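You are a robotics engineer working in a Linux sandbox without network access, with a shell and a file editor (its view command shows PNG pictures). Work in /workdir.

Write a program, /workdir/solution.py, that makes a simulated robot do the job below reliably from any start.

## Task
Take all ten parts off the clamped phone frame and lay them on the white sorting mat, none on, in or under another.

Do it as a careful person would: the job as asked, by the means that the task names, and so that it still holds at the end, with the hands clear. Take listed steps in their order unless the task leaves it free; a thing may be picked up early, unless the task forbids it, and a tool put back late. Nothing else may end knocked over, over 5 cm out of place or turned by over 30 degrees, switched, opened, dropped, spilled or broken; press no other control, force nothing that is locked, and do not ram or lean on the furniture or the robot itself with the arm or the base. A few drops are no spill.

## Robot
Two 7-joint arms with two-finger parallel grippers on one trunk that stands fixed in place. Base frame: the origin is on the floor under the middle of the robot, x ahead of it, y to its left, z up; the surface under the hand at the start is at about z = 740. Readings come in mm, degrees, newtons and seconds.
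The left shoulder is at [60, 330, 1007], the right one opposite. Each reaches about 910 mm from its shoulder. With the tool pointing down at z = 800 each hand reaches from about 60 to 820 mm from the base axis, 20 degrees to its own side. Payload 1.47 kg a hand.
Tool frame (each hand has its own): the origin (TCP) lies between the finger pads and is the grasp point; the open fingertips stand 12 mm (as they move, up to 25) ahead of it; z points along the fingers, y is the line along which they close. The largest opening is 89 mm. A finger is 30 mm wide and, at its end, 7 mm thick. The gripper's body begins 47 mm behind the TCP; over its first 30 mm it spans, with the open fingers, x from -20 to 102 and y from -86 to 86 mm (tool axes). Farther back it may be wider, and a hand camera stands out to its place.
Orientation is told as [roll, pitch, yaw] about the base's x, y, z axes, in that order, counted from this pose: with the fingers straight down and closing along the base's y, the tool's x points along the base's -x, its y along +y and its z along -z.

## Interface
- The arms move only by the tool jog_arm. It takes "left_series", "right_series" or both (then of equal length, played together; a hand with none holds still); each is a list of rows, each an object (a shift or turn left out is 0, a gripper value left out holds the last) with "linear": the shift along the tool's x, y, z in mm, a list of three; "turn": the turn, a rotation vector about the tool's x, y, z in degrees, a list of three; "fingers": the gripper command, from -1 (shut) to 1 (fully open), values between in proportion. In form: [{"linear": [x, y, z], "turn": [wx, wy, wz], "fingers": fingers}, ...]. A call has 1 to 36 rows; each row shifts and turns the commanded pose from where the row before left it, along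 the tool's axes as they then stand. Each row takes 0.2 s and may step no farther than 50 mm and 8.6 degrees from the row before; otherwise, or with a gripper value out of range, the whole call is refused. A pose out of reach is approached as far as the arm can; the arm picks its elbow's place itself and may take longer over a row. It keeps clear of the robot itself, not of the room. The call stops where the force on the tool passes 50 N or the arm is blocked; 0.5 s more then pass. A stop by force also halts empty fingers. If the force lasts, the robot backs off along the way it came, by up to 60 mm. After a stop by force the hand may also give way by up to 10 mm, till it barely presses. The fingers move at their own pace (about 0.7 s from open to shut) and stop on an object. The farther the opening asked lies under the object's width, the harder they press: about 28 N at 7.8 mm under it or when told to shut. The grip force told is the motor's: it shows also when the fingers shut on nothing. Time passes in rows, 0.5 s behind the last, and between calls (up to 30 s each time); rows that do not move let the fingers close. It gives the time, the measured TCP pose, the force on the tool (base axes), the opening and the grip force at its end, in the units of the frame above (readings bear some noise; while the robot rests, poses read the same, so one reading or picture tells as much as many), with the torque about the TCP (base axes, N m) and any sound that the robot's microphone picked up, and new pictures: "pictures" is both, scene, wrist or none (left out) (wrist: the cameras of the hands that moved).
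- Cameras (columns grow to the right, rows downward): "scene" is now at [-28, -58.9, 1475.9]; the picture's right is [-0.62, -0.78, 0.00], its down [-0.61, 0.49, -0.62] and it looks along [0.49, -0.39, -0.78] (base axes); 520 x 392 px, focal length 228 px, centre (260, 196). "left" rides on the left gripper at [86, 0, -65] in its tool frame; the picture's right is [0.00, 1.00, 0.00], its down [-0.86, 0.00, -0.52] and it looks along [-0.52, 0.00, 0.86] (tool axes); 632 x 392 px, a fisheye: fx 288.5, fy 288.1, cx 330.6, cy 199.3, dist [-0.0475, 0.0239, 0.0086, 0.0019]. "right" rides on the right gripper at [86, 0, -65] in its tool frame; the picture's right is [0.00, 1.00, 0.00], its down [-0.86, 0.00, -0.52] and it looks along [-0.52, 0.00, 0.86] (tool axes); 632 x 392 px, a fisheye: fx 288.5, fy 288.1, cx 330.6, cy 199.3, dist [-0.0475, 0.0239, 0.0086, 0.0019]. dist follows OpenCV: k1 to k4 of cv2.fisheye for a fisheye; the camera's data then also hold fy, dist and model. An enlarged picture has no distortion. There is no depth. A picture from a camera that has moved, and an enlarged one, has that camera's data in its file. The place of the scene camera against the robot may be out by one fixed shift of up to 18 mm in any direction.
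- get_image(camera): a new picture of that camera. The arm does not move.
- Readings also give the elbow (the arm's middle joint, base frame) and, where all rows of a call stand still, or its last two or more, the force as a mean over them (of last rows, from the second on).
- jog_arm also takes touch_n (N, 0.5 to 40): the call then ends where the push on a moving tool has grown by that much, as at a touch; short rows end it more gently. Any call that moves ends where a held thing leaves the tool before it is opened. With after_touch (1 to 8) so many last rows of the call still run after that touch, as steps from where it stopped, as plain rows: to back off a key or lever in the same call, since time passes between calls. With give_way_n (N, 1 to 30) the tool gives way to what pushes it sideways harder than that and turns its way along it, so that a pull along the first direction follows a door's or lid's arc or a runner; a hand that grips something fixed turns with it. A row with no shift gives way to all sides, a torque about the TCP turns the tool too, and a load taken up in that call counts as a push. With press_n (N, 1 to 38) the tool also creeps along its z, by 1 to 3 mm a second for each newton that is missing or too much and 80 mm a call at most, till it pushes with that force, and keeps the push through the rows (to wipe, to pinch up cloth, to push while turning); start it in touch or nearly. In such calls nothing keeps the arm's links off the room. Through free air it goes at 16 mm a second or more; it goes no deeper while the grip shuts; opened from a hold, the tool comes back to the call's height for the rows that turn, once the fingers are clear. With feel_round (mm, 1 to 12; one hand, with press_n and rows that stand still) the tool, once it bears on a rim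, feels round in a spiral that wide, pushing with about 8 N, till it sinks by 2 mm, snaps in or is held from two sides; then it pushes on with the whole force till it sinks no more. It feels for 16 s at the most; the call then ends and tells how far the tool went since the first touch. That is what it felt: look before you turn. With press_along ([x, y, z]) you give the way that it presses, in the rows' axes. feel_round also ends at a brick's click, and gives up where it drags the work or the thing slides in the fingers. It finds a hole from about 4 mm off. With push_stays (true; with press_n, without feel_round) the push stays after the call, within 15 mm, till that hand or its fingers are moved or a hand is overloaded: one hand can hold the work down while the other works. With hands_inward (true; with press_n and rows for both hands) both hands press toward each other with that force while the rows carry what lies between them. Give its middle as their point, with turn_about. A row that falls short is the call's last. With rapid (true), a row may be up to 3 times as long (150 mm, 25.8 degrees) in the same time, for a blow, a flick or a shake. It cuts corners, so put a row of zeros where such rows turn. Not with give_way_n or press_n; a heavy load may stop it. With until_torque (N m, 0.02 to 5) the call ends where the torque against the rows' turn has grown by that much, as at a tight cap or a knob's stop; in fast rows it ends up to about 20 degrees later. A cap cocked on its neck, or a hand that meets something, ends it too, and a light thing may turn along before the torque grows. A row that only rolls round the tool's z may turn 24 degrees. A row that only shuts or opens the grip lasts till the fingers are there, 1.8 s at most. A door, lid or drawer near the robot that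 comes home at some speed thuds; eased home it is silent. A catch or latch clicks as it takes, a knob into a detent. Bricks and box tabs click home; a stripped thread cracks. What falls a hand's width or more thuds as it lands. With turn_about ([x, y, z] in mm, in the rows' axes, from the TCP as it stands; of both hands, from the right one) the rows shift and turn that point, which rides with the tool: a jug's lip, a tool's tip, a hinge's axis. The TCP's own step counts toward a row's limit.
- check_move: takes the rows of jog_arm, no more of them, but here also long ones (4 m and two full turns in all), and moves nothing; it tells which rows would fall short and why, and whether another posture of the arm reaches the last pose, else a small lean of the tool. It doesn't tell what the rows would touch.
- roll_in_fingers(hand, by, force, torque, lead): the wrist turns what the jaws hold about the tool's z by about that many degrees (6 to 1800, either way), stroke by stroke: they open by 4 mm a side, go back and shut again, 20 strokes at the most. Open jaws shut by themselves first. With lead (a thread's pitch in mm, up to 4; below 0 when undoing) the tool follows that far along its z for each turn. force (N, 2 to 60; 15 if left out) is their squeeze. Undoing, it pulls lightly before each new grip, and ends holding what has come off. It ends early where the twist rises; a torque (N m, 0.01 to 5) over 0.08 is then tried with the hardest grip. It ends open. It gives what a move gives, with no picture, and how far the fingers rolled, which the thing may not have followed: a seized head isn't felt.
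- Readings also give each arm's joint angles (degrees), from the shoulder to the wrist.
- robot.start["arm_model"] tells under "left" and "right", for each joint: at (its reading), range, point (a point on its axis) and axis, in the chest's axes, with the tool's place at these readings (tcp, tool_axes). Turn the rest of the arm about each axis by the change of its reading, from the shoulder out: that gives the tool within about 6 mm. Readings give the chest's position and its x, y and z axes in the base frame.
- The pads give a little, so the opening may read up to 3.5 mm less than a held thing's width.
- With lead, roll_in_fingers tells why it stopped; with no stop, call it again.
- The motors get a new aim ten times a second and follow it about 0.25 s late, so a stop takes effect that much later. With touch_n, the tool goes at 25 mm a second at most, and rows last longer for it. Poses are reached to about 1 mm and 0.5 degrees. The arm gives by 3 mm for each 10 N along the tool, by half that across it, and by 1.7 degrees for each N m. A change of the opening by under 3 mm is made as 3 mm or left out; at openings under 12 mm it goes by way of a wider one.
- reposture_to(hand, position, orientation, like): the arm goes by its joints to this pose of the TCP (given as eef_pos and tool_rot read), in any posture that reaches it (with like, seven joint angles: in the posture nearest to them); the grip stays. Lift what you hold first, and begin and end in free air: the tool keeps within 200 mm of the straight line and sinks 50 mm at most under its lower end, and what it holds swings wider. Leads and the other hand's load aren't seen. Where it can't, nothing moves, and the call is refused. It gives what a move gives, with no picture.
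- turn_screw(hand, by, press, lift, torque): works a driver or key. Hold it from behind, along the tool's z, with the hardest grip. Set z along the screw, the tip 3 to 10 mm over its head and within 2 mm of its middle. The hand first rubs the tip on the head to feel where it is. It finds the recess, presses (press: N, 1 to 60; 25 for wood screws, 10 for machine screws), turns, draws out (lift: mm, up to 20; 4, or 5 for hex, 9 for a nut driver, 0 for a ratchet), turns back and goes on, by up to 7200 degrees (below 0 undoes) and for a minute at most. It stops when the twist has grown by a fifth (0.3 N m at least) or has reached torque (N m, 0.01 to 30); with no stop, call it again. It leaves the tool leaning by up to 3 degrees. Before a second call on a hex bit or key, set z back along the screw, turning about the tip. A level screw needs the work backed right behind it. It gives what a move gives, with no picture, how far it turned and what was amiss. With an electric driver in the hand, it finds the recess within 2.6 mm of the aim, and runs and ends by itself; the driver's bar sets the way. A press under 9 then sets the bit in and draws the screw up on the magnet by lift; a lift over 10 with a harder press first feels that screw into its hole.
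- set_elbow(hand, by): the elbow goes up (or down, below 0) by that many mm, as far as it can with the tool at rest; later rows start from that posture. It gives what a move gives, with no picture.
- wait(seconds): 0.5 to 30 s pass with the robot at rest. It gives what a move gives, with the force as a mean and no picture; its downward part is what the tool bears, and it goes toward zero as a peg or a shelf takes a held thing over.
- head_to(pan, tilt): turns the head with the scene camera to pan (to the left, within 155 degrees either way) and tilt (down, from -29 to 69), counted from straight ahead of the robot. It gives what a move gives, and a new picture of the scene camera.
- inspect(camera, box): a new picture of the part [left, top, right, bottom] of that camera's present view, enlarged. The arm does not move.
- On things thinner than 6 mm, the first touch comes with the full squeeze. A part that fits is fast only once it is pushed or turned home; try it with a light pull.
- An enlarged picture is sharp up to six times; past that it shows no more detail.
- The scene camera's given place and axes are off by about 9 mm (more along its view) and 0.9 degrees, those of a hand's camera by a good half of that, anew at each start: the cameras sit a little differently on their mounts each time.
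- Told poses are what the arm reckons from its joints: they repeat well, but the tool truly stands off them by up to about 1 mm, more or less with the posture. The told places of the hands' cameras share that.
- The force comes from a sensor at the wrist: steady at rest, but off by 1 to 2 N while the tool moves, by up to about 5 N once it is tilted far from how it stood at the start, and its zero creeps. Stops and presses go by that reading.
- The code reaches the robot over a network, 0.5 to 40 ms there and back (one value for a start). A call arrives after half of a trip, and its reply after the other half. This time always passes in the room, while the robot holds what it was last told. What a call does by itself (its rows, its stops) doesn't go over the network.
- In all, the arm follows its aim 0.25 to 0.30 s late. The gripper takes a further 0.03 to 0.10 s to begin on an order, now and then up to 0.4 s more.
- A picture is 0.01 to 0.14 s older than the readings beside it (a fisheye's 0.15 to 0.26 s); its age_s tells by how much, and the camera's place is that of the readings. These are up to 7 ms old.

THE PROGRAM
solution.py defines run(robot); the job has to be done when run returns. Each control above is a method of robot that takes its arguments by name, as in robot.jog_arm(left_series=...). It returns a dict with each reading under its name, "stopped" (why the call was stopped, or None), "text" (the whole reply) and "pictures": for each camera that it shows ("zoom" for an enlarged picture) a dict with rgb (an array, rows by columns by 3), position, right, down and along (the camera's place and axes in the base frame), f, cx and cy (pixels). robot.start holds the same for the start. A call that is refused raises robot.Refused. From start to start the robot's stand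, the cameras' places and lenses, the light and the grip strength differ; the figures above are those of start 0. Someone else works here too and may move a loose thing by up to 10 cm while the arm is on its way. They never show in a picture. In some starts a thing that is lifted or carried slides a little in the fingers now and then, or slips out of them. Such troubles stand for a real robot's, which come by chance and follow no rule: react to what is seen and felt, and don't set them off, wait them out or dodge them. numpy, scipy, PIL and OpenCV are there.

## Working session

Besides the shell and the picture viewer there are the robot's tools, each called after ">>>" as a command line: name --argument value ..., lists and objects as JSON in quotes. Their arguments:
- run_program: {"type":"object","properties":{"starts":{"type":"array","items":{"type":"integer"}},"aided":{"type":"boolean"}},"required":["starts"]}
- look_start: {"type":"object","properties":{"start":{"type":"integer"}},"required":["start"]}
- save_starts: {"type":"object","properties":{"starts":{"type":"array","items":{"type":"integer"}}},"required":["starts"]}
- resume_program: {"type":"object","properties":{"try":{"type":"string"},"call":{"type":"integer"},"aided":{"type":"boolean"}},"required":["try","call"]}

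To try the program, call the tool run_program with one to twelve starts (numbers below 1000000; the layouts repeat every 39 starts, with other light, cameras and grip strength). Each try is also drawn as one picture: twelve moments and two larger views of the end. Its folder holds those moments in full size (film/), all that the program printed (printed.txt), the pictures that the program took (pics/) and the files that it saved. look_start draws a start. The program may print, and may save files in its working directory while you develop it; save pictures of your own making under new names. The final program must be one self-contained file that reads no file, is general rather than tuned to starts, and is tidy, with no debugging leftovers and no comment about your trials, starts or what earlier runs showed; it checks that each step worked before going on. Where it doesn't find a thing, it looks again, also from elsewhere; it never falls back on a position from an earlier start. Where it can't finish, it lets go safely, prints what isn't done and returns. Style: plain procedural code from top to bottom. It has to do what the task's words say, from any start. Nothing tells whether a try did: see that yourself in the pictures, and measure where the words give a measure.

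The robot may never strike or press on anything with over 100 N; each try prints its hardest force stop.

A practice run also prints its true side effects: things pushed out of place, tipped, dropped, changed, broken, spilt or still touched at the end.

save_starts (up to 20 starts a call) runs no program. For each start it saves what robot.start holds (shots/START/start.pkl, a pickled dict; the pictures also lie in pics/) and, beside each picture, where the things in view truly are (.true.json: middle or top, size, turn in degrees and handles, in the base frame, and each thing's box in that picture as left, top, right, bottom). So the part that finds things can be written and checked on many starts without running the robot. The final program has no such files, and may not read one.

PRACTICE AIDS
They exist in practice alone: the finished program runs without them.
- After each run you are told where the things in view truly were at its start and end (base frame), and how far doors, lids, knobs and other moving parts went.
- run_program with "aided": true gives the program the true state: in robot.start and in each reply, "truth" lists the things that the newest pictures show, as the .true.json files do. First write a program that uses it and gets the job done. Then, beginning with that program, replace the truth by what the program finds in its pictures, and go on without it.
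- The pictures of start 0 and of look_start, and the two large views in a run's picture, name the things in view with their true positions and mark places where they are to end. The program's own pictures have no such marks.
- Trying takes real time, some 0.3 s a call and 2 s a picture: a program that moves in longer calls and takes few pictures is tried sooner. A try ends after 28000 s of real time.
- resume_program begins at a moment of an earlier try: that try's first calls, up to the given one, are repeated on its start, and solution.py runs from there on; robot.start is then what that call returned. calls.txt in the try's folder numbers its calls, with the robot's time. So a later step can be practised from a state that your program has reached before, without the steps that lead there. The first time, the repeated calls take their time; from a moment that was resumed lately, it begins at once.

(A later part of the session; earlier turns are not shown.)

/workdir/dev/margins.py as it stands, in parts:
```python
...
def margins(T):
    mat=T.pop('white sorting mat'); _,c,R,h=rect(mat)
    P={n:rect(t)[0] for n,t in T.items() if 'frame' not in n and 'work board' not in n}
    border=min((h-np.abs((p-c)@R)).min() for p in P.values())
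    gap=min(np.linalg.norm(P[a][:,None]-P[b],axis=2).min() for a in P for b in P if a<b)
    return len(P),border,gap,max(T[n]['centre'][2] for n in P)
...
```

>>> run_program --starts '[100,101,102,103,104,105,106,107,108,109,110,111]' --aided false

```text
start 100: the program ran to its end; ended at 400 s after 250 calls; force stops 0; side effects: none; picture: runs/058_start100/film.png
truly, at the start (base frame, mm): white sorting mat top [858.0, -202.0, 740.0], turned 135.0 degrees; blue charging board middle [618.0, 69.0, 764.0], turned -45.0 degrees; vibration motor middle [594.0, 45.0, 764.0], turned -45.0 degrees; green main board middle [682.0, -5.0, 764.0], turned -45.0 degrees; earpiece middle [704.0, -27.0, 764.0], turned -45.0 degrees; small camera module middle [689.0, -42.0, 765.0], turned -45.0 degrees; large camera module middle [720.0, -11.0, 765.0], turned -45.0 degrees; black pouch battery middle [645.0, 33.0, 764.0], turned -45.0 degrees; orange ribbon connector middle [644.0, 23.0, 768.0], turned -45.0 degrees; loudspeaker module middle [624.0, 76.0, 768.0], turned -45.0 degrees; antenna cover middle [694.0, 7.0, 768.0], turned -45.0 degrees; clamped phone frame middle [657.0, 20.0, 755.0], turned -45.0 degrees; blue work board middle [653.0, 17.0, 743.0], turned -45.0 degrees
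truly, at the end (base frame, mm): white sorting mat top [858.0, -202.0, 740.0], turned 135.0 degrees; blue charging board middle [808.0, -94.0, 741.0], turned -45.0 degrees; vibration motor middle [835.0, -315.0, 742.0], turned -90.0 degrees; green main board middle [745.0, -190.0, 741.0], turned -45.0 degrees; earpiece middle [890.0, -315.0, 742.0], turned 0.0 degrees; small camera module middle [863.0, -343.0, 743.0], turned 0.0 degrees; large camera module middle [864.0, -286.0, 744.0], turned -90.0 degrees; black pouch battery middle [847.0, -145.0, 743.0], turned 45.0 degrees; orange ribbon connector middle [841.0, -252.0, 742.0], turned 45.0 degrees; loudspeaker module middle [768.0, -247.0, 742.0], turned -135.0 degrees; antenna cover middle [808.0, -207.0, 742.0], turned 45.0 degrees; clamped phone frame middle [654.0, 19.0, 755.0], turned -45.0 degrees; blue work board middle [653.0, 17.0, 743.0], turned -45.0 degrees
All ten parts lie apart on the mat.

start 101: the program ran to its end; ended at 418 s after 258 calls; force stops 0; side effects: none; picture: runs/058_start101/film.png
truly, at the start (base frame, mm): white sorting mat top [788.0, -202.0, 740.0], turned 135.0 degrees; blue charging board middle [547.0, 69.0, 764.0], turned -45.0 degrees; vibration motor middle [523.0, 45.0, 764.0], turned -45.0 degrees; green main board middle [612.0, -5.0, 764.0], turned -45.0 degrees; earpiece middle [634.0, -27.0, 764.0], turned -45.0 degrees; small camera module middle [619.0, -42.0, 765.0], turned -45.0 degrees; large camera module middle [649.0, -11.0, 765.0], turned -45.0 degrees; black pouch battery middle [574.0, 33.0, 764.0], turned -45.0 degrees; orange ribbon connector middle [573.0, 23.0, 768.0], turned -45.0 degrees; loudspeaker module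 middle [554.0, 76.0, 768.0], turned -45.0 degrees; antenna cover middle [624.0, 7.0, 768.0], turned -45.0 degrees; clamped phone frame middle [586.0, 20.0, 755.0], turned -45.0 degrees; blue work board middle [583.0, 17.0, 743.0], turned -45.0 degrees
truly, at the end (base frame, mm): white sorting mat top [788.0, -202.0, 740.0], turned 135.0 degrees; blue charging board middle [788.0, -122.0, 741.0], turned -45.0 degrees; vibration motor middle [738.0, -286.0, 742.0], turned -135.0 degrees; green main board middle [681.0, -219.0, 741.0], turned -135.0 degrees; earpiece middle [714.0, -263.0, 742.0], turned 136.0 degrees; small camera module middle [737.0, -151.0, 743.0], turned 45.0 degrees; large camera module middle [708.0, -179.0, 744.0], turned -135.0 degrees; black pouch battery middle [828.0, -229.0, 743.0], turned 45.0 degrees; orange ribbon connector middle [783.0, -275.0, 742.0], turned -45.0 degrees; loudspeaker module middle [777.0, -326.0, 742.0], turned -135.0 degrees; antenna cover middle [766.0, -190.0, 742.0], turned -135.0 degrees; clamped phone frame middle [583.0, 18.0, 755.0], turned -45.0 degrees; blue work board middle [583.0, 17.0, 743.0], turned -45.0 degrees
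All ten parts lie apart on the mat.

start 102: the program ran to its end; ended at 447 s after 277 calls; force stops 0; side effects: none; picture: runs/058_start102/film.png
truly, at the start (base frame, mm): white sorting mat top [858.0, -132.0, 740.0], turned 135.0 degrees; blue charging board middle [618.0, 140.0, 764.0], turned -45.0 degrees; vibration motor middle [594.0, 116.0, 764.0], turned -45.0 degrees; green main board middle [682.0, 66.0, 764.0], turned -45.0 degrees; large camera module middle [720.0, 59.0, 765.0], turned -45.0 degrees; black pouch battery middle [645.0, 103.0, 764.0], turned -45.0 degrees; orange ribbon connector middle [644.0, 94.0, 768.0], turned -45.0 degrees; loudspeaker module middle [624.0, 146.0, 768.0], turned -45.0 degrees; antenna cover middle [694.0, 78.0, 768.0], turned -45.0 degrees; clamped phone frame middle [657.0, 91.0, 755.0], turned -45.0 degrees; blue work board middle [653.0, 88.0, 743.0], turned -45.0 degrees
truly, at the end (base frame, mm): white sorting mat top [858.0, -132.0, 740.0], turned 135.0 degrees; blue charging board middle [869.0, -107.0, 741.0], turned -90.0 degrees; vibration motor middle [751.0, -159.0, 742.0], turned -45.0 degrees; green main board middle [733.0, -108.0, 741.0], turned -45.0 degrees; earpiece middle [774.0, -125.0, 742.0], turned 45.0 degrees; small camera module middle [887.0, -248.0, 743.0], turned 0.0 degrees; large camera module middle [847.0, -255.0, 744.0], turned -45.0 degrees; black pouch battery middle [802.0, -73.0, 743.0], turned -45.0 degrees; orange ribbon connector middle [854.0, -193.0, 742.0], turned 44.0 degrees; loudspeaker module middle [785.0, -182.0, 742.0], turned -45.0 degrees; antenna cover middle [825.0, -141.0, 742.0], turned -45.0 degrees; clamped phone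 frame middle [656.0, 91.0, 755.0], turned -45.0 degrees; blue work board middle [653.0, 88.0, 743.0], turned -45.0 degrees
All ten parts lie apart on the mat.

start 103: the program ran to its end; ended at 416 s after 250 calls; force stops 0; side effects: none; picture: runs/058_start103/film.png
truly, at the start (base frame, mm): white sorting mat top [464.0, -600.0, 740.0], turned 90.0 degrees; blue charging board middle [486.0, -238.0, 764.0], turned -90.0 degrees; vibration motor middle [452.0, -238.0, 764.0], turned -90.0 degrees; green main board middle [479.0, -336.0, 764.0], turned -90.0 degrees; earpiece middle [479.0, -367.0, 764.0], turned -90.0 degrees; small camera module middle [458.0, -367.0, 765.0], turned -90.0 degrees; large camera module middle [501.0, -367.0, 765.0], turned -90.0 degrees; black pouch battery middle [479.0, -283.0, 764.0], turned -90.0 degrees; orange ribbon connector middle [472.0, -289.0, 768.0], turned -90.0 degrees; loudspeaker module middle [495.0, -238.0, 768.0], turned -90.0 degrees; antenna cover middle [496.0, -336.0, 768.0], turned -90.0 degrees; clamped phone frame middle [479.0, -300.0, 755.0], turned -90.0 degrees; blue work board middle [474.0, -300.0, 743.0], turned -90.0 degrees
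truly, at the end (base frame, mm): white sorting mat top [464.0, -600.0, 740.0], turned 90.0 degrees; blue charging board middle [505.0, -575.0, 741.0], turned -90.0 degrees; vibration motor middle [464.0, -663.0, 742.0], turned -91.0 degrees; green main board middle [393.0, -623.0, 741.0], turned -90.0 degrees; earpiece middle [561.0, -574.0, 742.0], turned 91.0 degrees; small camera module middle [368.0, -573.0, 743.0], turned 90.0 degrees; large camera module middle [457.0, -623.0, 744.0], turned 180.0 degrees; black pouch battery middle [538.0, -638.0, 743.0], turned 90.0 degrees; orange ribbon connector middle [513.0, -703.0, 742.0], turned -180.0 degrees; loudspeaker module middle [369.0, -695.0, 742.0], turned -180.0 degrees; antenna cover middle [417.0, -687.0, 742.0], turned 90.0 degrees; clamped phone frame middle [477.0, -300.0, 755.0], turned -90.0 degrees; blue work board middle [474.0, -300.0, 743.0], turned -90.0 degrees
All ten parts lie apart on the mat.

start 104: the program ran to its end; ended at 421 s after 264 calls; force stops 0; side effects: none; picture: runs/058_start104/film.png
truly, at the start (base frame, mm): white sorting mat top [788.0, -132.0, 740.0], turned 135.0 degrees; blue charging board middle [547.0, 140.0, 764.0], turned -45.0 degrees; green main board middle [612.0, 66.0, 764.0], turned -45.0 degrees; earpiece middle [634.0, 44.0, 764.0], turned -45.0 degrees; large camera module middle [649.0, 59.0, 765.0], turned -45.0 degrees; black pouch battery middle [574.0, 103.0, 764.0], turned -45.0 degrees; orange ribbon connector middle [573.0, 94.0, 768.0], turned -45.0 degrees; loudspeaker module middle [554.0, 146.0, 768.0], turned -45.0 degrees; antenna cover middle [624.0, 78.0, 768.0], turned -45.0 degrees; clamped phone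 frame middle [586.0, 91.0, 755.0], turned -45.0 degrees; blue work board middle [583.0, 88.0, 743.0], turned -45.0 degrees
truly, at the end (base frame, mm): white sorting mat top [788.0, -132.0, 740.0], turned 135.0 degrees; blue charging board middle [787.0, -41.0, 741.0], turned -45.0 degrees; vibration motor middle [798.0, -267.0, 742.0], turned -134.0 degrees; green main board middle [714.0, -80.0, 741.0], turned -45.0 degrees; earpiece middle [647.0, -126.0, 742.0], turned -45.0 degrees; small camera module middle [849.0, -217.0, 743.0], turned 45.0 degrees; large camera module middle [726.0, -204.0, 744.0], turned -135.0 degrees; black pouch battery middle [792.0, -127.0, 743.0], turned -135.0 degrees; orange ribbon connector middle [777.0, -199.0, 742.0], turned -44.0 degrees; loudspeaker module middle [766.0, -243.0, 742.0], turned -135.0 degrees; antenna cover middle [686.0, -155.0, 742.0], turned 135.0 degrees; clamped phone frame middle [585.0, 89.0, 755.0], turned -44.0 degrees; blue work board middle [583.0, 88.0, 743.0], turned -45.0 degrees
All ten parts lie apart on the mat.

start 105: the program ran to its end; ended at 539 s after 322 calls; force stops 0; side effects: none; picture: runs/058_start105/film.png
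truly, at the start (base frame, mm): white sorting mat top [823.0, -167.0, 740.0], turned 135.0 degrees; blue charging board middle [583.0, 105.0, 764.0], turned -45.0 degrees; vibration motor middle [559.0, 81.0, 764.0], turned -45.0 degrees; green main board middle [647.0, 30.0, 764.0], turned -45.0 degrees; earpiece middle [669.0, 8.0, 764.0], turned -45.0 degrees; large camera module middle [684.0, 24.0, 765.0], turned -45.0 degrees; black pouch battery middle [610.0, 68.0, 764.0], turned -45.0 degrees; orange ribbon connector middle [609.0, 59.0, 768.0], turned -45.0 degrees; loudspeaker module middle [589.0, 111.0, 768.0], turned -45.0 degrees; antenna cover middle [659.0, 42.0, 768.0], turned -45.0 degrees; clamped phone frame middle [622.0, 56.0, 755.0], turned -45.0 degrees; blue work board middle [618.0, 52.0, 743.0], turned -45.0 degrees
truly, at the end (base frame, mm): white sorting mat top [823.0, -167.0, 740.0], turned 135.0 degrees; blue charging board middle [860.0, -193.0, 741.0], turned 125.0 degrees; vibration motor middle [807.0, -228.0, 742.0], turned -45.0 degrees; green main board middle [800.0, -54.0, 741.0], turned -46.0 degrees; earpiece middle [709.0, -131.0, 742.0], turned -45.0 degrees; small camera module middle [828.0, -307.0, 743.0], turned -45.0 degrees; large camera module middle [693.0, -172.0, 744.0], turned 135.0 degrees; black pouch battery middle [784.0, -149.0, 743.0], turned 45.0 degrees; orange ribbon connector middle [841.0, -250.0, 742.0], turned 45.0 degrees; loudspeaker module middle [767.0, -244.0, 742.0], turned -135.0 degrees; antenna cover middle [732.0, -200.0, 742.0], turned -45.0 degrees; clamped phone frame middle [619.0, 53.0, 755.0], turned -45.0 degrees; blue work board middle [618.0, 52.0, 743.0], turned -45.0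 degrees
All ten parts lie apart on the mat.

start 106: the program ran to its end; ended at 417 s after 257 calls; force stops 0; side effects: none; picture: runs/058_start106/film.png
truly, at the start (base frame, mm): white sorting mat top [514.0, -550.0, 740.0], turned 90.0 degrees; blue charging board middle [536.0, -188.0, 764.0], turned -90.0 degrees; vibration motor middle [502.0, -188.0, 764.0], turned -90.0 degrees; green main board middle [529.0, -286.0, 764.0], turned -90.0 degrees; earpiece middle [529.0, -317.0, 764.0], turned -90.0 degrees; small camera module middle [508.0, -317.0, 765.0], turned -90.0 degrees; large camera module middle [551.0, -317.0, 765.0], turned -90.0 degrees; black pouch battery middle [529.0, -233.0, 764.0], turned -90.0 degrees; orange ribbon connector middle [522.0, -239.0, 768.0], turned -90.0 degrees; loudspeaker module middle [545.0, -188.0, 768.0], turned -90.0 degrees; antenna cover middle [546.0, -286.0, 768.0], turned -90.0 degrees; clamped phone frame middle [529.0, -250.0, 755.0], turned -90.0 degrees; blue work board middle [524.0, -250.0, 743.0], turned -90.0 degrees
truly, at the end (base frame, mm): white sorting mat top [514.0, -550.0, 740.0], turned 90.0 degrees; blue charging board middle [513.0, -534.0, 741.0], turned -90.0 degrees; vibration motor middle [506.0, -614.0, 742.0], turned -90.0 degrees; green main board middle [442.0, -589.0, 741.0], turned -90.0 degrees; earpiece middle [458.0, -541.0, 742.0], turned -90.0 degrees; small camera module middle [418.0, -542.0, 743.0], turned 90.0 degrees; large camera module middle [505.0, -573.0, 744.0], turned 180.0 degrees; black pouch battery middle [586.0, -590.0, 743.0], turned 90.0 degrees; orange ribbon connector middle [563.0, -654.0, 742.0], turned 180.0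 degrees; loudspeaker module middle [417.0, -645.0, 742.0], turned 180.0 degrees; antenna cover middle [465.0, -646.0, 742.0], turned 180.0 degrees; clamped phone frame middle [527.0, -250.0, 755.0], turned -90.0 degrees; blue work board middle [524.0, -250.0, 743.0], turned -90.0 degrees
All ten parts lie apart on the mat.

start 107: the program ran to its end; ended at 400 s after 252 calls; force stops 0; side effects: none; picture: runs/058_start107/film.png
truly, at the start (base frame, mm): white sorting mat top [788.0, -61.0, 740.0], turned 135.0 degrees; blue charging board middle [547.0, 211.0, 764.0], turned -45.0 degrees; vibration motor middle [523.0, 187.0, 764.0], turned -45.0 degrees; green main board middle [612.0, 136.0, 764.0], turned -45.0 degrees; earpiece middle [634.0, 115.0, 764.0], turned -45.0 degrees; small camera module middle [619.0, 100.0, 765.0], turned -45.0 degrees; large camera module middle [649.0, 130.0, 765.0], turned -45.0 degrees; black pouch battery middle [574.0, 174.0, 764.0], turned -45.0 degrees; orange ribbon connector middle [573.0, 165.0, 768.0], turned -45.0 degrees; loudspeaker module middle [554.0, 217.0, 768.0], turned -45.0 degrees; antenna cover middle [624.0, 148.0, 768.0], turned -45.0 degrees; clamped phone frame middle [586.0, 162.0, 755.0], turned -45.0 degrees; blue work board middle [583.0, 158.0, 743.0], turned -45.0 degrees
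truly, at the end (base frame, mm): white sorting mat top [788.0, -61.0, 740.0], turned 135.0 degrees; blue charging board middle [759.0, 58.0, 741.0], turned -45.0 degrees; vibration motor middle [748.0, -32.0, 742.0], turned -45.0 degrees; green main board middle [775.0, -72.0, 741.0], turned -45.0 degrees; earpiece middle [753.0, 8.0, 742.0], turned -45.0 degrees; small camera module middle [849.0, -123.0, 743.0], turned 45.0 degrees; large camera module middle [828.0, -157.0, 744.0], turned -45.0 degrees; black pouch battery middle [686.0, -61.0, 743.0], turned -135.0 degrees; orange ribbon connector middle [787.0, -129.0, 742.0], turned 45.0 degrees; loudspeaker module middle [787.0, -185.0, 742.0], turned -45.0 degrees; antenna cover middle [725.0, -123.0, 742.0], turned -135.0 degrees; clamped phone frame middle [583.0, 159.0, 755.0], turned -45.0 degrees; blue work board middle [583.0, 158.0, 743.0], turned -45.0 degrees
All ten parts lie apart on the mat.

start 108: the program ran to its end; ended at 412 s after 249 calls; force stops 0; side effects: none; picture: runs/058_start108/film.png
truly, at the start (base frame, mm): white sorting mat top [464.0, -600.0, 740.0], turned 90.0 degrees; blue charging board middle [486.0, -238.0, 764.0], turned -90.0 degrees; vibration motor middle [452.0, -238.0, 764.0], turned -90.0 degrees; green main board middle [479.0, -336.0, 764.0], turned -90.0 degrees; earpiece middle [479.0, -367.0, 764.0], turned -90.0 degrees; small camera module middle [458.0, -367.0, 765.0], turned -90.0 degrees; large camera module middle [501.0, -367.0, 765.0], turned -90.0 degrees; black pouch battery middle [479.0, -283.0, 764.0], turned -90.0 degrees; orange ribbon connector middle [472.0, -289.0, 768.0], turned -90.0 degrees; loudspeaker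 module middle [495.0, -238.0, 768.0], turned -90.0 degrees; antenna cover middle [496.0, -336.0, 768.0], turned -90.0 degrees; clamped phone frame middle [479.0, -300.0, 755.0], turned -90.0 degrees; blue work board middle [474.0, -300.0, 743.0], turned -90.0 degrees
truly, at the end (base frame, mm): white sorting mat top [464.0, -600.0, 740.0], turned 90.0 degrees; blue charging board middle [506.0, -575.0, 741.0], turned -90.0 degrees; vibration motor middle [465.0, -664.0, 742.0], turned -90.0 degrees; green main board middle [393.0, -624.0, 741.0], turned -90.0 degrees; earpiece middle [560.0, -575.0, 742.0], turned 90.0 degrees; small camera module middle [369.0, -575.0, 743.0], turned 90.0 degrees; large camera module middle [458.0, -624.0, 744.0], turned 180.0 degrees; black pouch battery middle [536.0, -640.0, 743.0], turned 90.0 degrees; orange ribbon connector middle [514.0, -703.0, 742.0], turned -180.0 degrees; loudspeaker module middle [368.0, -696.0, 742.0], turned -180.0 degrees; antenna cover middle [418.0, -688.0, 742.0], turned 90.0 degrees; clamped phone frame middle [477.0, -300.0, 755.0], turned -89.0 degrees; blue work board middle [474.0, -300.0, 743.0], turned -90.0 degrees
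All ten parts lie apart on the mat.

start 109: the program ran to its end; ended at 412 s after 252 calls; force stops 0; side effects: none; picture: runs/058_start109/film.png
truly, at the start (base frame, mm): white sorting mat top [788.0, -132.0, 740.0], turned 135.0 degrees; blue charging board middle [547.0, 140.0, 764.0], turned -45.0 degrees; vibration motor middle [523.0, 116.0, 764.0], turned -45.0 degrees; green main board middle [612.0, 66.0, 764.0], turned -45.0 degrees; earpiece middle [634.0, 44.0, 764.0], turned -45.0 degrees; small camera module middle [619.0, 29.0, 765.0], turned -45.0 degrees; large camera module middle [649.0, 59.0, 765.0], turned -45.0 degrees; black pouch battery middle [574.0, 103.0, 764.0], turned -45.0 degrees; orange ribbon connector middle [573.0, 94.0, 768.0], turned -45.0 degrees; loudspeaker module middle [554.0, 146.0, 768.0], turned -45.0 degrees; antenna cover middle [624.0, 78.0, 768.0], turned -45.0 degrees; clamped phone frame middle [586.0, 91.0, 755.0], turned -45.0 degrees; blue work board middle [583.0, 88.0, 743.0], turned -45.0 degrees
truly, at the end (base frame, mm): white sorting mat top [788.0, -132.0, 740.0], turned 135.0 degrees; blue charging board middle [793.0, -34.0, 741.0], turned -45.0 degrees; vibration motor middle [731.0, -209.0, 742.0], turned -135.0 degrees; green main board middle [714.0, -78.0, 741.0], turned -45.0 degrees; earpiece middle [822.0, -186.0, 742.0], turned 45.0 degrees; small camera module middle [850.0, -215.0, 743.0], turned 45.0 degrees; large camera module middle [652.0, -130.0, 744.0], turned -45.0 degrees; black pouch battery middle [793.0, -123.0, 743.0], turned -135.0 degrees; orange ribbon connector middle [782.0, -203.0, 742.0], turned -45.0 degrees; loudspeaker module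 middle [770.0, -249.0, 742.0], turned -135.0 degrees; antenna cover middle [692.0, -158.0, 742.0], turned 135.0 degrees; clamped phone frame middle [584.0, 90.0, 755.0], turned -45.0 degrees; blue work board middle [583.0, 88.0, 743.0], turned -45.0 degrees
All ten parts lie apart on the mat.

start 110: the program ran to its end; ended at 427 s after 263 calls; force stops 0; side effects: none; picture: runs/058_start110/film.png
truly, at the start (base frame, mm): white sorting mat top [823.0, -167.0, 740.0], turned 135.0 degrees; blue charging board middle [583.0, 105.0, 764.0], turned -45.0 degrees; vibration motor middle [559.0, 81.0, 764.0], turned -45.0 degrees; green main board middle [647.0, 30.0, 764.0], turned -45.0 degrees; earpiece middle [669.0, 8.0, 764.0], turned -45.0 degrees; small camera module middle [654.0, -6.0, 765.0], turned -45.0 degrees; large camera module middle [684.0, 24.0, 765.0], turned -45.0 degrees; black pouch battery middle [610.0, 68.0, 764.0], turned -45.0 degrees; orange ribbon connector middle [609.0, 59.0, 768.0], turned -45.0 degrees; loudspeaker module middle [589.0, 111.0, 768.0], turned -45.0 degrees; antenna cover middle [659.0, 42.0, 768.0], turned -45.0 degrees; clamped phone frame middle [622.0, 56.0, 755.0], turned -45.0 degrees; blue work board middle [618.0, 52.0, 743.0], turned -45.0 degrees
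truly, at the end (base frame, mm): white sorting mat top [823.0, -167.0, 740.0], turned 135.0 degrees; blue charging board middle [800.0, -43.0, 741.0], turned -45.0 degrees; vibration motor middle [829.0, -307.0, 742.0], turned -90.0 degrees; green main board middle [722.0, -132.0, 741.0], turned -45.0 degrees; earpiece middle [806.0, -93.0, 742.0], turned 45.0 degrees; small camera module middle [850.0, -286.0, 743.0], turned 45.0 degrees; large camera module middle [761.0, -82.0, 744.0], turned -45.0 degrees; black pouch battery middle [801.0, -166.0, 743.0], turned 45.0 degrees; orange ribbon connector middle [841.0, -251.0, 742.0], turned 45.0 degrees; loudspeaker module middle [771.0, -245.0, 742.0], turned -118.0 degrees; antenna cover middle [733.0, -200.0, 742.0], turned -45.0 degrees; clamped phone frame middle [620.0, 55.0, 755.0], turned -45.0 degrees; blue work board middle [618.0, 52.0, 743.0], turned -45.0 degrees
All ten parts lie apart on the mat.

start 111: the program ran to its end; ended at 428 s after 261 calls; force stops 0; side effects: none; picture: runs/058_start111/film.png
truly, at the start (base frame, mm): white sorting mat top [514.0, -550.0, 740.0], turned 90.0 degrees; blue charging board middle [536.0, -188.0, 764.0], turned -90.0 degrees; green main board middle [529.0, -286.0, 764.0], turned -90.0 degrees; earpiece middle [529.0, -317.0, 764.0], turned -90.0 degrees; small camera module middle [508.0, -317.0, 765.0], turned -90.0 degrees; large camera module middle [551.0, -317.0, 765.0], turned -90.0 degrees; black pouch battery middle [529.0, -233.0, 764.0], turned -90.0 degrees; orange ribbon connector middle [522.0, -239.0, 768.0], turned -90.0 degrees; loudspeaker module middle [545.0, -188.0, 768.0], turned -90.0 degrees;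 antenna cover middle [546.0, -286.0, 768.0], turned -90.0 degrees; clamped phone frame middle [529.0, -250.0, 755.0], turned -90.0 degrees; blue work board middle [524.0, -250.0, 743.0], turned -90.0 degrees
truly, at the end (base frame, mm): white sorting mat top [514.0, -550.0, 740.0], turned 90.0 degrees; blue charging board middle [555.0, -526.0, 741.0], turned -90.0 degrees; vibration motor middle [506.0, -605.0, 742.0], turned -90.0 degrees; green main board middle [444.0, -573.0, 741.0], turned -90.0 degrees; earpiece middle [611.0, -525.0, 742.0], turned 90.0 degrees; small camera module middle [419.0, -525.0, 743.0], turned 90.0 degrees; large camera module middle [508.0, -566.0, 744.0], turned -180.0 degrees; black pouch battery middle [586.0, -590.0, 743.0], turned 90.0 degrees; orange ribbon connector middle [563.0, -654.0, 742.0], turned -180.0 degrees; loudspeaker module middle [418.0, -646.0, 742.0], turned 180.0 degrees; antenna cover middle [466.0, -638.0, 742.0], turned 90.0 degrees; clamped phone frame middle [525.0, -250.0, 755.0], turned -90.0 degrees; blue work board middle [524.0, -250.0, 743.0], turned -90.0 degrees
All ten parts lie apart on the mat.
```

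```bash
cd /workdir && md5sum solution.py runs/058_start100/solution.py; ls runs/058_start105; cat dev/margins.py; head -c 1500 runs/058_start105/calls.txt
```

```text
139fdf35a8674d0e1db150114ffbeff3  solution.py
139fdf35a8674d0e1db150114ffbeff3  runs/058_start100/solution.py
calls.txt
film
film.png
pics
printed.txt
solution.py
import sys,glob,ast,numpy as np,cv2
def rect(t):
    c=np.array(t.get('centre',t.get('top')))[:2]; a=np.radians(t['yaw']); R=np.array([[np.cos(a),-np.sin(a)],[np.sin(a),np.cos(a)]]); h=np.array(t['size'][:2])/2
    s=np.linspace(-1,1,41); P=np.vstack([np.c_[s,0*s+k] for k in (-1,1)]+[np.c_[0*s+k,s] for k in (-1,1)])*h
    return P@R.T+c,c,R,h
def margins(T):
    mat=T.pop('white sorting mat'); _,c,R,h=rect(mat)
    P={n:rect(t)[0] for n,t in T.items() if 'frame' not in n and 'work board' not in n}
    border=min((h-np.abs((p-c)@R)).min() for p in P.values())
    gap=min(np.linalg.norm(P[a][:,None]-P[b],axis=2).min() for a in P for b in P if a<b)
    return len(P),border,gap,max(T[n]['centre'][2] for n in P)
if __name__=='__main__':
    out=[]
    for pat in sys.argv[1:]:
        for r in sorted(glob.glob('/workdir/runs/%s*'%pat)):
            L=[l for l in open(r+'/log.txt') if 'TRUTH' in l]
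            if L: out.append('%s: n%d b%.0f g%.0f z%.0f'%(r.split('start')[1],*margins(ast.literal_eval(L[0].split('TRUTH ')[1]))))
    print(' | '.join(out))
1 3.2 s jog_arm
2 8.3 s jog_arm
3 9.4 s wait
4 9.5 s inspect
5 19.7 s jog_arm
6 20.9 s wait
7 20.9 s inspect
8 27.4 s jog_arm
9 28.5 s wait
10 28.5 s inspect
11 35.1 s jog_arm
12 36.3 s wait
13 36.3 s inspect
14 42.7 s jog_arm
15 43.9 s wait
16 43.9 s inspect
17 51.2 s jog_arm
18 52.4 s wait
19 52.4 s get_image
20 55.2 s jog_arm
21 56.3 s wait
22 56.4 s inspect
23 58.5 s jog_arm
24 59.6 s wait
25 59.6 s inspect
26 60.9 s jog_arm
27 62.0 s wait
28 62.0 s inspect
29 64.0 s jog_arm
30 65.1 s wait
31 65.2 s inspect
32 68.0 s jog_arm
33 69.2 s wait
34 69.2 s inspect
35 70.4 s jog_arm
36 71.8 s jog_arm
37 74.3 s jog_arm
38 75.3 s jog_arm
39 76.5 s jog_arm
40 77.8 s jog_arm
41 83.5 s jog_arm
42 84.8 s jog_arm
43 86.3 s jog_arm
44 88.2 s jog_arm
45 89.1 s jog_arm
46 90.7 s jog_arm
47 93.0 s jog_arm
48 94.1 s wait
49 94.2 s inspect
50 96.1 s jog_arm
51 97.2 s wait
52 97.3 s inspect
53 103.0 s jog_arm
54 104.2 s wait
55 104.2 s inspect
56 105.4 s jog_arm
57 106.9 s jog_arm
58 107.7 s jog_arm
59 108.4 s jog_arm
60 109.2 s jog_arm
61 111.5 s jog_arm
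62 112.5 s jog_arm
63 113.8 s jog_arm
64 115.1 s jog_arm
65 121.2 s jog_arm
66 122.5 s jog_arm
67 124.1 s jog_arm
68 125.4 s jog_arm
69 126.3 s jog_arm
70 127.8 s jog_arm
71 129.7 s jog_arm
72 130.9 s wait
73 130.9 s inspect
74 132.9 s jog_arm
75 134.0 s wait
76 134.0 s inspect
77 138.7 s jog_arm
78 139.8 s wait
79 139.8 s inspect
80 141.0 s jog_arm
81 142.4 s jog_arm
82 145.3 s jog_arm
83 146.4 s jog_arm
84 147.8 s jog_arm
85 148.9 s jog_arm
```

```bash
cd /workdir && cat > dev/final_check.py <<'EOF'
import sys,ast,glob,numpy as np
sys.path.insert(0,'dev')
from margins import margins
L=[l for l in open('runs/057_start72/log.txt') if 'TRUTH' in l][0]
S={n:t['size'] for n,t in ast.literal_eval(L.split('TRUTH ')[1]).items()}
N=['white sorting mat','blue charging board','vibration motor','green main board','earpiece','small camera module','large camera module','black pouch battery','orange ribbon connector','loudspeaker module','antenna cover']
D={
100:"858,-202,740,135 808,-94,741,-45 835,-315,742,-90 745,-190,741,-45 890,-315,742,0 863,-343,743,0 864,-286,744,-90 847,-145,743,45 841,-252,742,45 768,-247,742,-135 808,-207,742,45",
101:"788,-202,740,135 788,-122,741,-45 738,-286,742,-135 681,-219,741,-135 714,-263,742,136 737,-151,743,45 708,-179,744,-135 828,-229,743,45 783,-275,742,-45 777,-326,742,-135 766,-190,742,-135",
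102:"858,-132,740,135 869,-107,741,-90 751,-159,742,-45 733,-108,741,-45 774,-125,742,45 887,-248,743,0 847,-255,744,-45 802,-73,743,-45 854,-193,742,44 785,-182,742,-45 825,-141,742,-45",
103:"464,-600,740,90 505,-575,741,-90 464,-663,742,-91 393,-623,741,-90 561,-574,742,91 368,-573,743,90 457,-623,744,180 538,-638,743,90 513,-703,742,-180 369,-695,742,-180 417,-687,742,90",
104:"788,-132,740,135 787,-41,741,-45 798,-267,742,-134 714,-80,741,-45 647,-126,742,-45 849,-217,743,45 726,-204,744,-135 792,-127,743,-135 777,-199,742,-44 766,-243,742,-135 686,-155,742,135",
105:"823,-167,740,135 860,-193,741,125 807,-228,742,-45 800,-54,741,-46 709,-131,742,-45 828,-307,743,-45 693,-172,744,135 784,-149,743,45 841,-250,742,45 767,-244,742,-135 732,-200,742,-45",
106:"514,-550,740,90 513,-534,741,-90 506,-614,742,-90 442,-589,741,-90 458,-541,742,-90 418,-542,743,90 505,-573,744,180 586,-590,743,90 563,-654,742,180 417,-645,742,180 465,-646,742,180",
107:"788,-61,740,135 759,58,741,-45 748,-32,742,-45 775,-72,741,-45 753,8,742,-45 849,-123,743,45 828,-157,744,-45 686,-61,743,-135 787,-129,742,45 787,-185,742,-45 725,-123,742,-135",
108:"464,-600,740,90 506,-575,741,-90 465,-664,742,-90 393,-624,741,-90 560,-575,742,90 369,-575,743,90 458,-624,744,180 536,-640,743,90 514,-703,742,-180 368,-696,742,-180 418,-688,742,90",
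109:"788,-132,740,135 793,-34,741,-45 731,-209,742,-135 714,-78,741,-45 822,-186,742,45 850,-215,743,45 652,-130,744,-45 793,-123,743,-135 782,-203,742,-45 770,-249,742,-135 692,-158,742,135",
110:"823,-167,740,135 800,-43,741,-45 829,-307,742,-90 722,-132,741,-45 806,-93,742,45 850,-286,743,45 761,-82,744,-45 801,-166,743,45 841,-251,742,45 771,-245,742,-118 733,-200,742,-45",
111:"514,-550,740,90 555,-526,741,-90 506,-605,742,-90 444,-573,741,-90 611,-525,742,90 419,-525,743,90 508,-566,744,-180 586,-590,743,90 563,-654,742,-180 418,-646,742,180 466,-638,742,90"}
print({n:S[n] for n in N})
for s,d in D.items():
    T={}
    for n,e in zip(N,d.split()):
        v=list(map(float,e.split(','))); T[n]=dict(centre=v[:3],yaw=v[3],size=S[n])
    C=[l.split() for l in open('runs/058_start%d/calls.txt'%s)]
    seq=''.join({'jog_arm':'j','wait':'w','inspect':'i','get_image':'g','set_elbow':'e','reposture_to':'r'}[c[3]] for c in C if len(c)>3)
    import re
    blocks=[len(b.replace('e','').replace('r','')) for b in re.split('w[ig]',seq)]
    print(s,'n%d border %.0f gap %.0f top z %.0f'%margins(T),'| pics',seq.count('i'),'| jogs between pictures',' '.join(map(str,blocks[9:])))
EOF
python dev/final_check.py
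```

```text
{'white sorting mat': [270.0, 260.0], 'blue charging board': [18.0, 46.0, 3.0], 'vibration motor': [10.0, 10.0, 4.0], 'green main board': [34.0, 60.0, 3.0], 'earpiece': [9.0, 13.0, 5.0], 'small camera module': [9.0, 9.0, 6.0], 'large camera module': [13.0, 13.0, 8.0], 'black pouch battery': [56.0, 62.0, 5.0], 'orange ribbon connector': [111.0, 11.0, 3.0], 'loudspeaker module': [17.0, 28.0, 5.0], 'antenna cover': [32.0, 26.0, 4.0]}
100 n10 border 14 gap 22 top z 744 | pics 39 | jogs between pictures 1 1 14 1 1 13 1 1 13 1 1 15 1 1 17 1 1 14 1 1 13 1 1 13 1 1 14 1 1 13 1 0
101 n10 border 25 gap 20 top z 744 | pics 39 | jogs between pictures 1 1 17 1 1 13 1 1 14 1 1 13 1 1 16 1 1 13 1 1 17 1 1 17 1 1 13 1 1 13 1 0
102 n10 border 13 gap 13 top z 744 | pics 45 | jogs between pictures 1 1 13 1 1 13 1 1 14 1 1 13 1 1 13 1 1 13 1 1 13 1 1 15 1 1 1 1 1 14 1 1 15 1 1 13 1 0
103 n10 border 25 gap 26 top z 744 | pics 39 | jogs between pictures 1 1 16 1 1 15 1 1 13 1 1 16 1 1 13 1 1 13 1 1 13 1 1 13 1 1 13 1 1 14 1 0
104 n10 border 27 gap 21 top z 744 | pics 39 | jogs between pictures 1 1 17 1 1 13 1 1 14 1 1 16 1 1 17 1 1 15 1 1 15 1 1 15 1 1 18 1 1 13 1 0
105 n10 border 21 gap 12 top z 744 | pics 54 | jogs between pictures 1 1 13 1 1 16 1 1 13 1 1 10 1 1 1 1 1 14 1 1 16 1 1 15 1 1 13 1 1 1 1 1 14 1 1 16 1 1 13 1 1 15 1 1 1 1 0
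106 n10 border 24 gap 24 top z 744 | pics 39 | jogs between pictures 1 1 13 1 1 13 1 1 14 1 1 17 1 1 17 1 1 15 1 1 13 1 1 16 1 1 13 1 1 15 1 0
107 n10 border 21 gap 20 top z 744 | pics 39 | jogs between pictures 1 1 13 1 1 14 1 1 15 1 1 15 1 1 17 1 1 14 1 1 13 1 1 13 1 1 13 1 1 14 1 0
108 n10 border 24 gap 24 top z 744 | pics 39 | jogs between pictures 1 1 13 1 1 15 1 1 14 1 1 15 1 1 13 1 1 13 1 1 13 1 1 16 1 1 13 1 1 13 1 0
109 n10 border 26 gap 26 top z 744 | pics 39 | jogs between pictures 1 1 13 1 1 15 1 1 14 1 1 13 1 1 15 1 1 16 1 1 13 1 1 15 1 1 13 1 1 14 1 0
110 n10 border 22 gap 18 top z 744 | pics 42 | jogs between pictures 1 1 16 1 1 1 1 1 14 1 1 13 1 1 15 1 1 13 1 1 13 1 1 13 1 1 17 1 1 15 1 1 13 1 0
111 n10 border 25 gap 25 top z 744 | pics 39 | jogs between pictures 1 1 13 1 1 14 1 1 13 1 1 17 1 1 13 1 1 17 1 1 19 1 1 15 1 1 15 1 1 14 1 0
```

View /workdir/runs/058_start105/film.png

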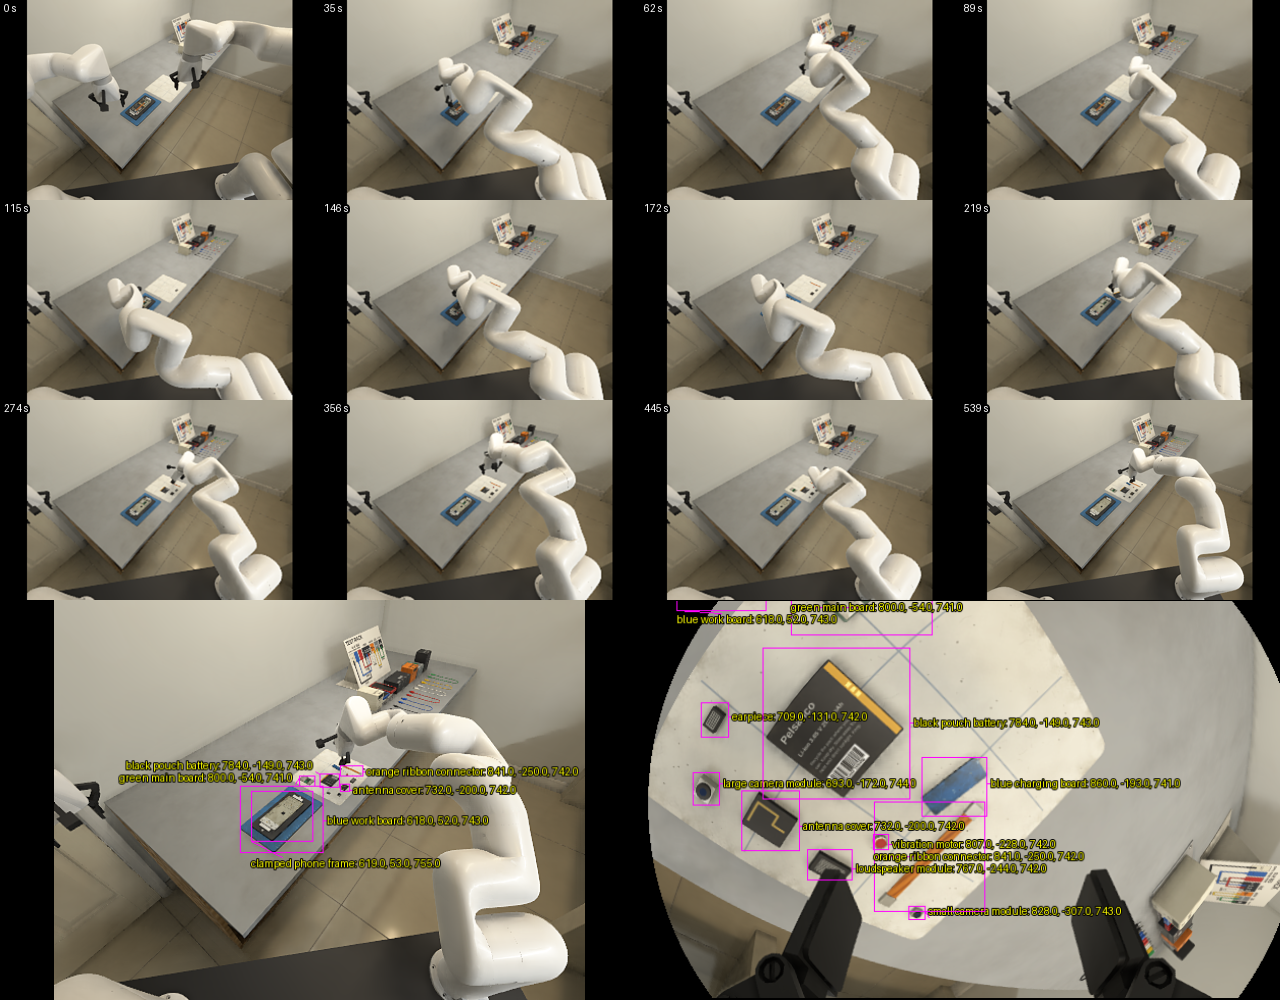

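```bash
cd /workdir && cat > dev/final_events.py <<'EOF'
import glob,json,cv2,numpy as np
def pics(s): return sorted(glob.glob('runs/058_start%d/pics/*_zoom.png'%s))
def seq(s):
    C=[l.split() for l in open('runs/058_start%d/calls.txt'%s)]
    out=[];j=0
    for c in C:
        if len(c)<4: continue
        if c[3]=='jog_arm': j+=1
        if c[3]=='inspect': out.append((int(c[0]),float(c[1]),j)); j=0
    return out
rows=[]
for s in (102,105,110):
    q=seq(s); P=pics(s)
    print(s,len(q),len(P),[p.split('/')[-1][:3] for p in P][:6])
    print(' '.join('%d:%d'%(a,j) for a,t,j in q))
EOF
python dev/final_events.py
```

```text
102 45 45 ['005', '009', '013', '017', '021', '028']
4:2 7:1 10:1 13:1 16:1 22:2 25:1 28:1 31:1 34:1 49:13 52:1 55:1 70:13 73:1 76:1 92:14 95:1 98:1 113:13 116:1 119:1 134:13 137:1 140:1 155:13 158:1 161:1 176:13 179:1 182:1 199:15 202:1 205:1 208:1 211:1 214:1 230:14 233:1 236:1 253:15 256:1 259:1 274:13 277:1
105 54 54 ['005', '009', '013', '017', '021', '029']
4:2 7:1 10:1 13:1 16:1 22:2 25:1 28:1 31:1 34:1 49:13 52:1 55:1 73:16 76:1 79:1 94:13 97:1 100:1 112:10 115:1 118:1 121:1 124:1 127:1 143:14 146:1 149:1 167:16 170:1 173:1 190:15 193:1 196:1 211:13 214:1 217:1 220:1 223:1 226:1 242:14 245:1 248:1 266:16 269:1 272:1 287:13 290:1 293:1 310:15 313:1 316:1 319:1 322:1
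110 42 42 ['007', '011', '015', '019', '023', '030']
5:2 8:1 11:1 14:1 17:1 23:2 26:1 29:1 32:1 35:1 53:16 56:1 59:1 62:1 65:1 68:1 84:14 87:1 90:1 105:13 108:1 111:1 128:15 131:1 134:1 149:13 152:1 155:1 170:13 173:1 176:1 191:13 194:1 197:1 216:17 219:1 222:1 239:15 242:1 245:1 260:13 263:1
```

```bash
cd /workdir && cat >> dev/final_events.py <<'EOF'
def tile(s,call):
    q=[a for a,t,j in seq(s)]; im=cv2.imread(pics(s)[q.index(call)])
    k=min(310/im.shape[1],230/im.shape[0]); im=cv2.resize(im,None,fx=k,fy=k,interpolation=cv2.INTER_AREA)
    T=np.zeros((232,312,3),np.uint8); T[:im.shape[0],:im.shape[1]]=im[:232,:312]
    cv2.putText(T,'%d call %d'%(s,call),(4,16),0,0.5,(0,0,255),2); return T
R=[[(102,179),(102,199),(102,205),(102,211)],[(105,100),(105,112),(105,115),(105,121)],[(105,193),(105,211),(105,217),(105,223)],[(105,290),(105,293),(105,310),(105,319)],[(110,35),(110,53),(110,59),(110,65)]]
cv2.imwrite('v/final_events.png',np.vstack([np.hstack([tile(*a) for a in r]) for r in R]))
EOF
python dev/final_events.py >/dev/null
```

```text
(no output)
```

View /workdir/v/final_events.png

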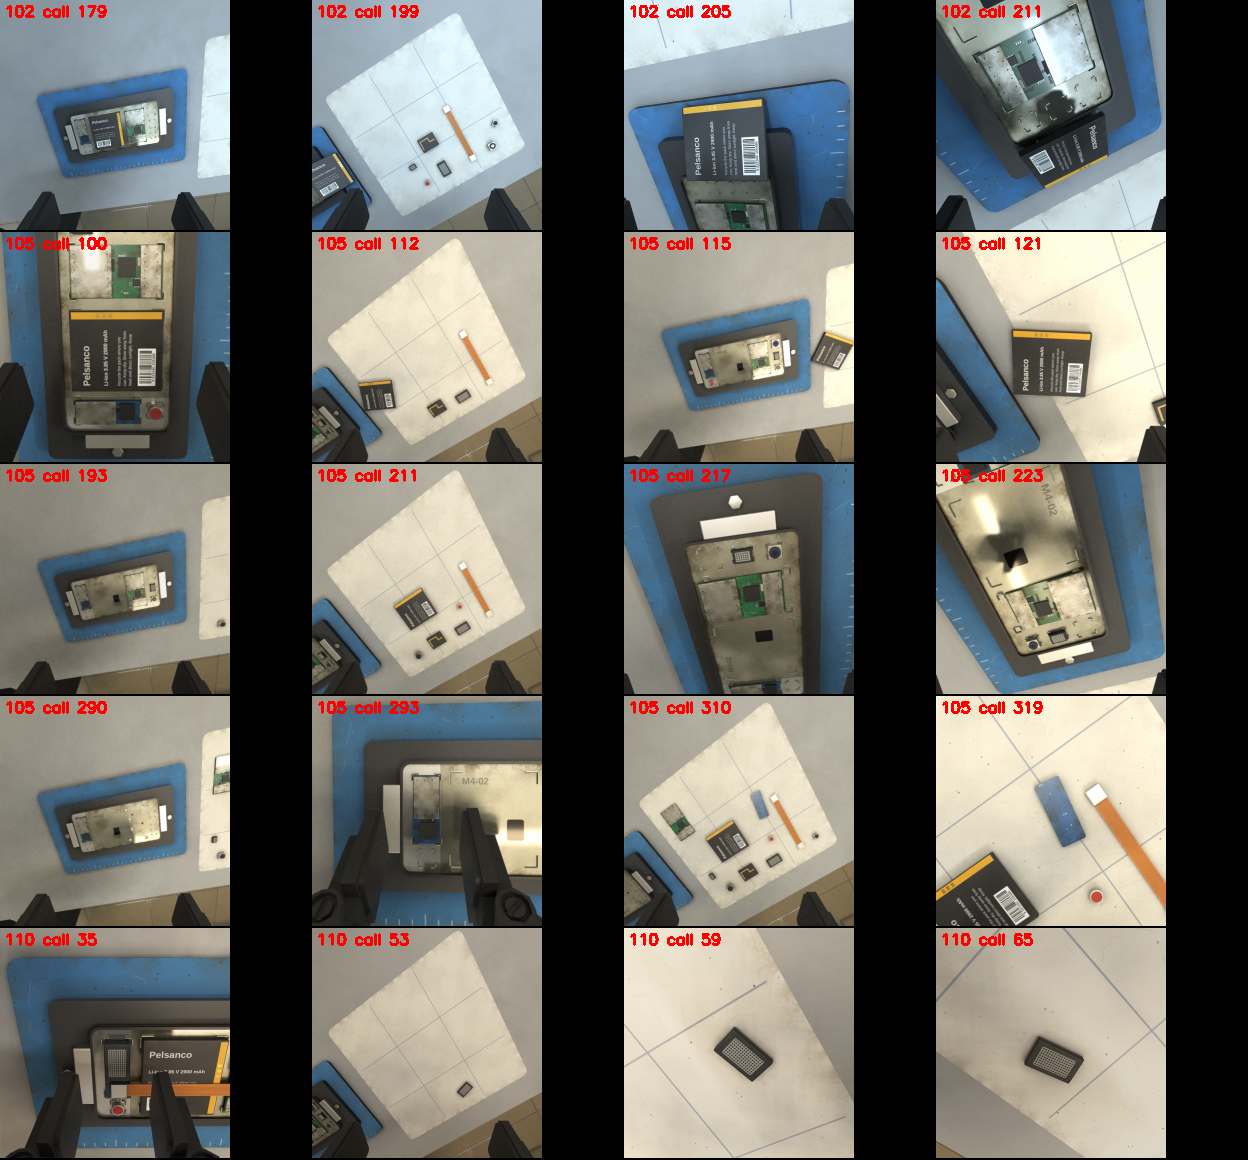

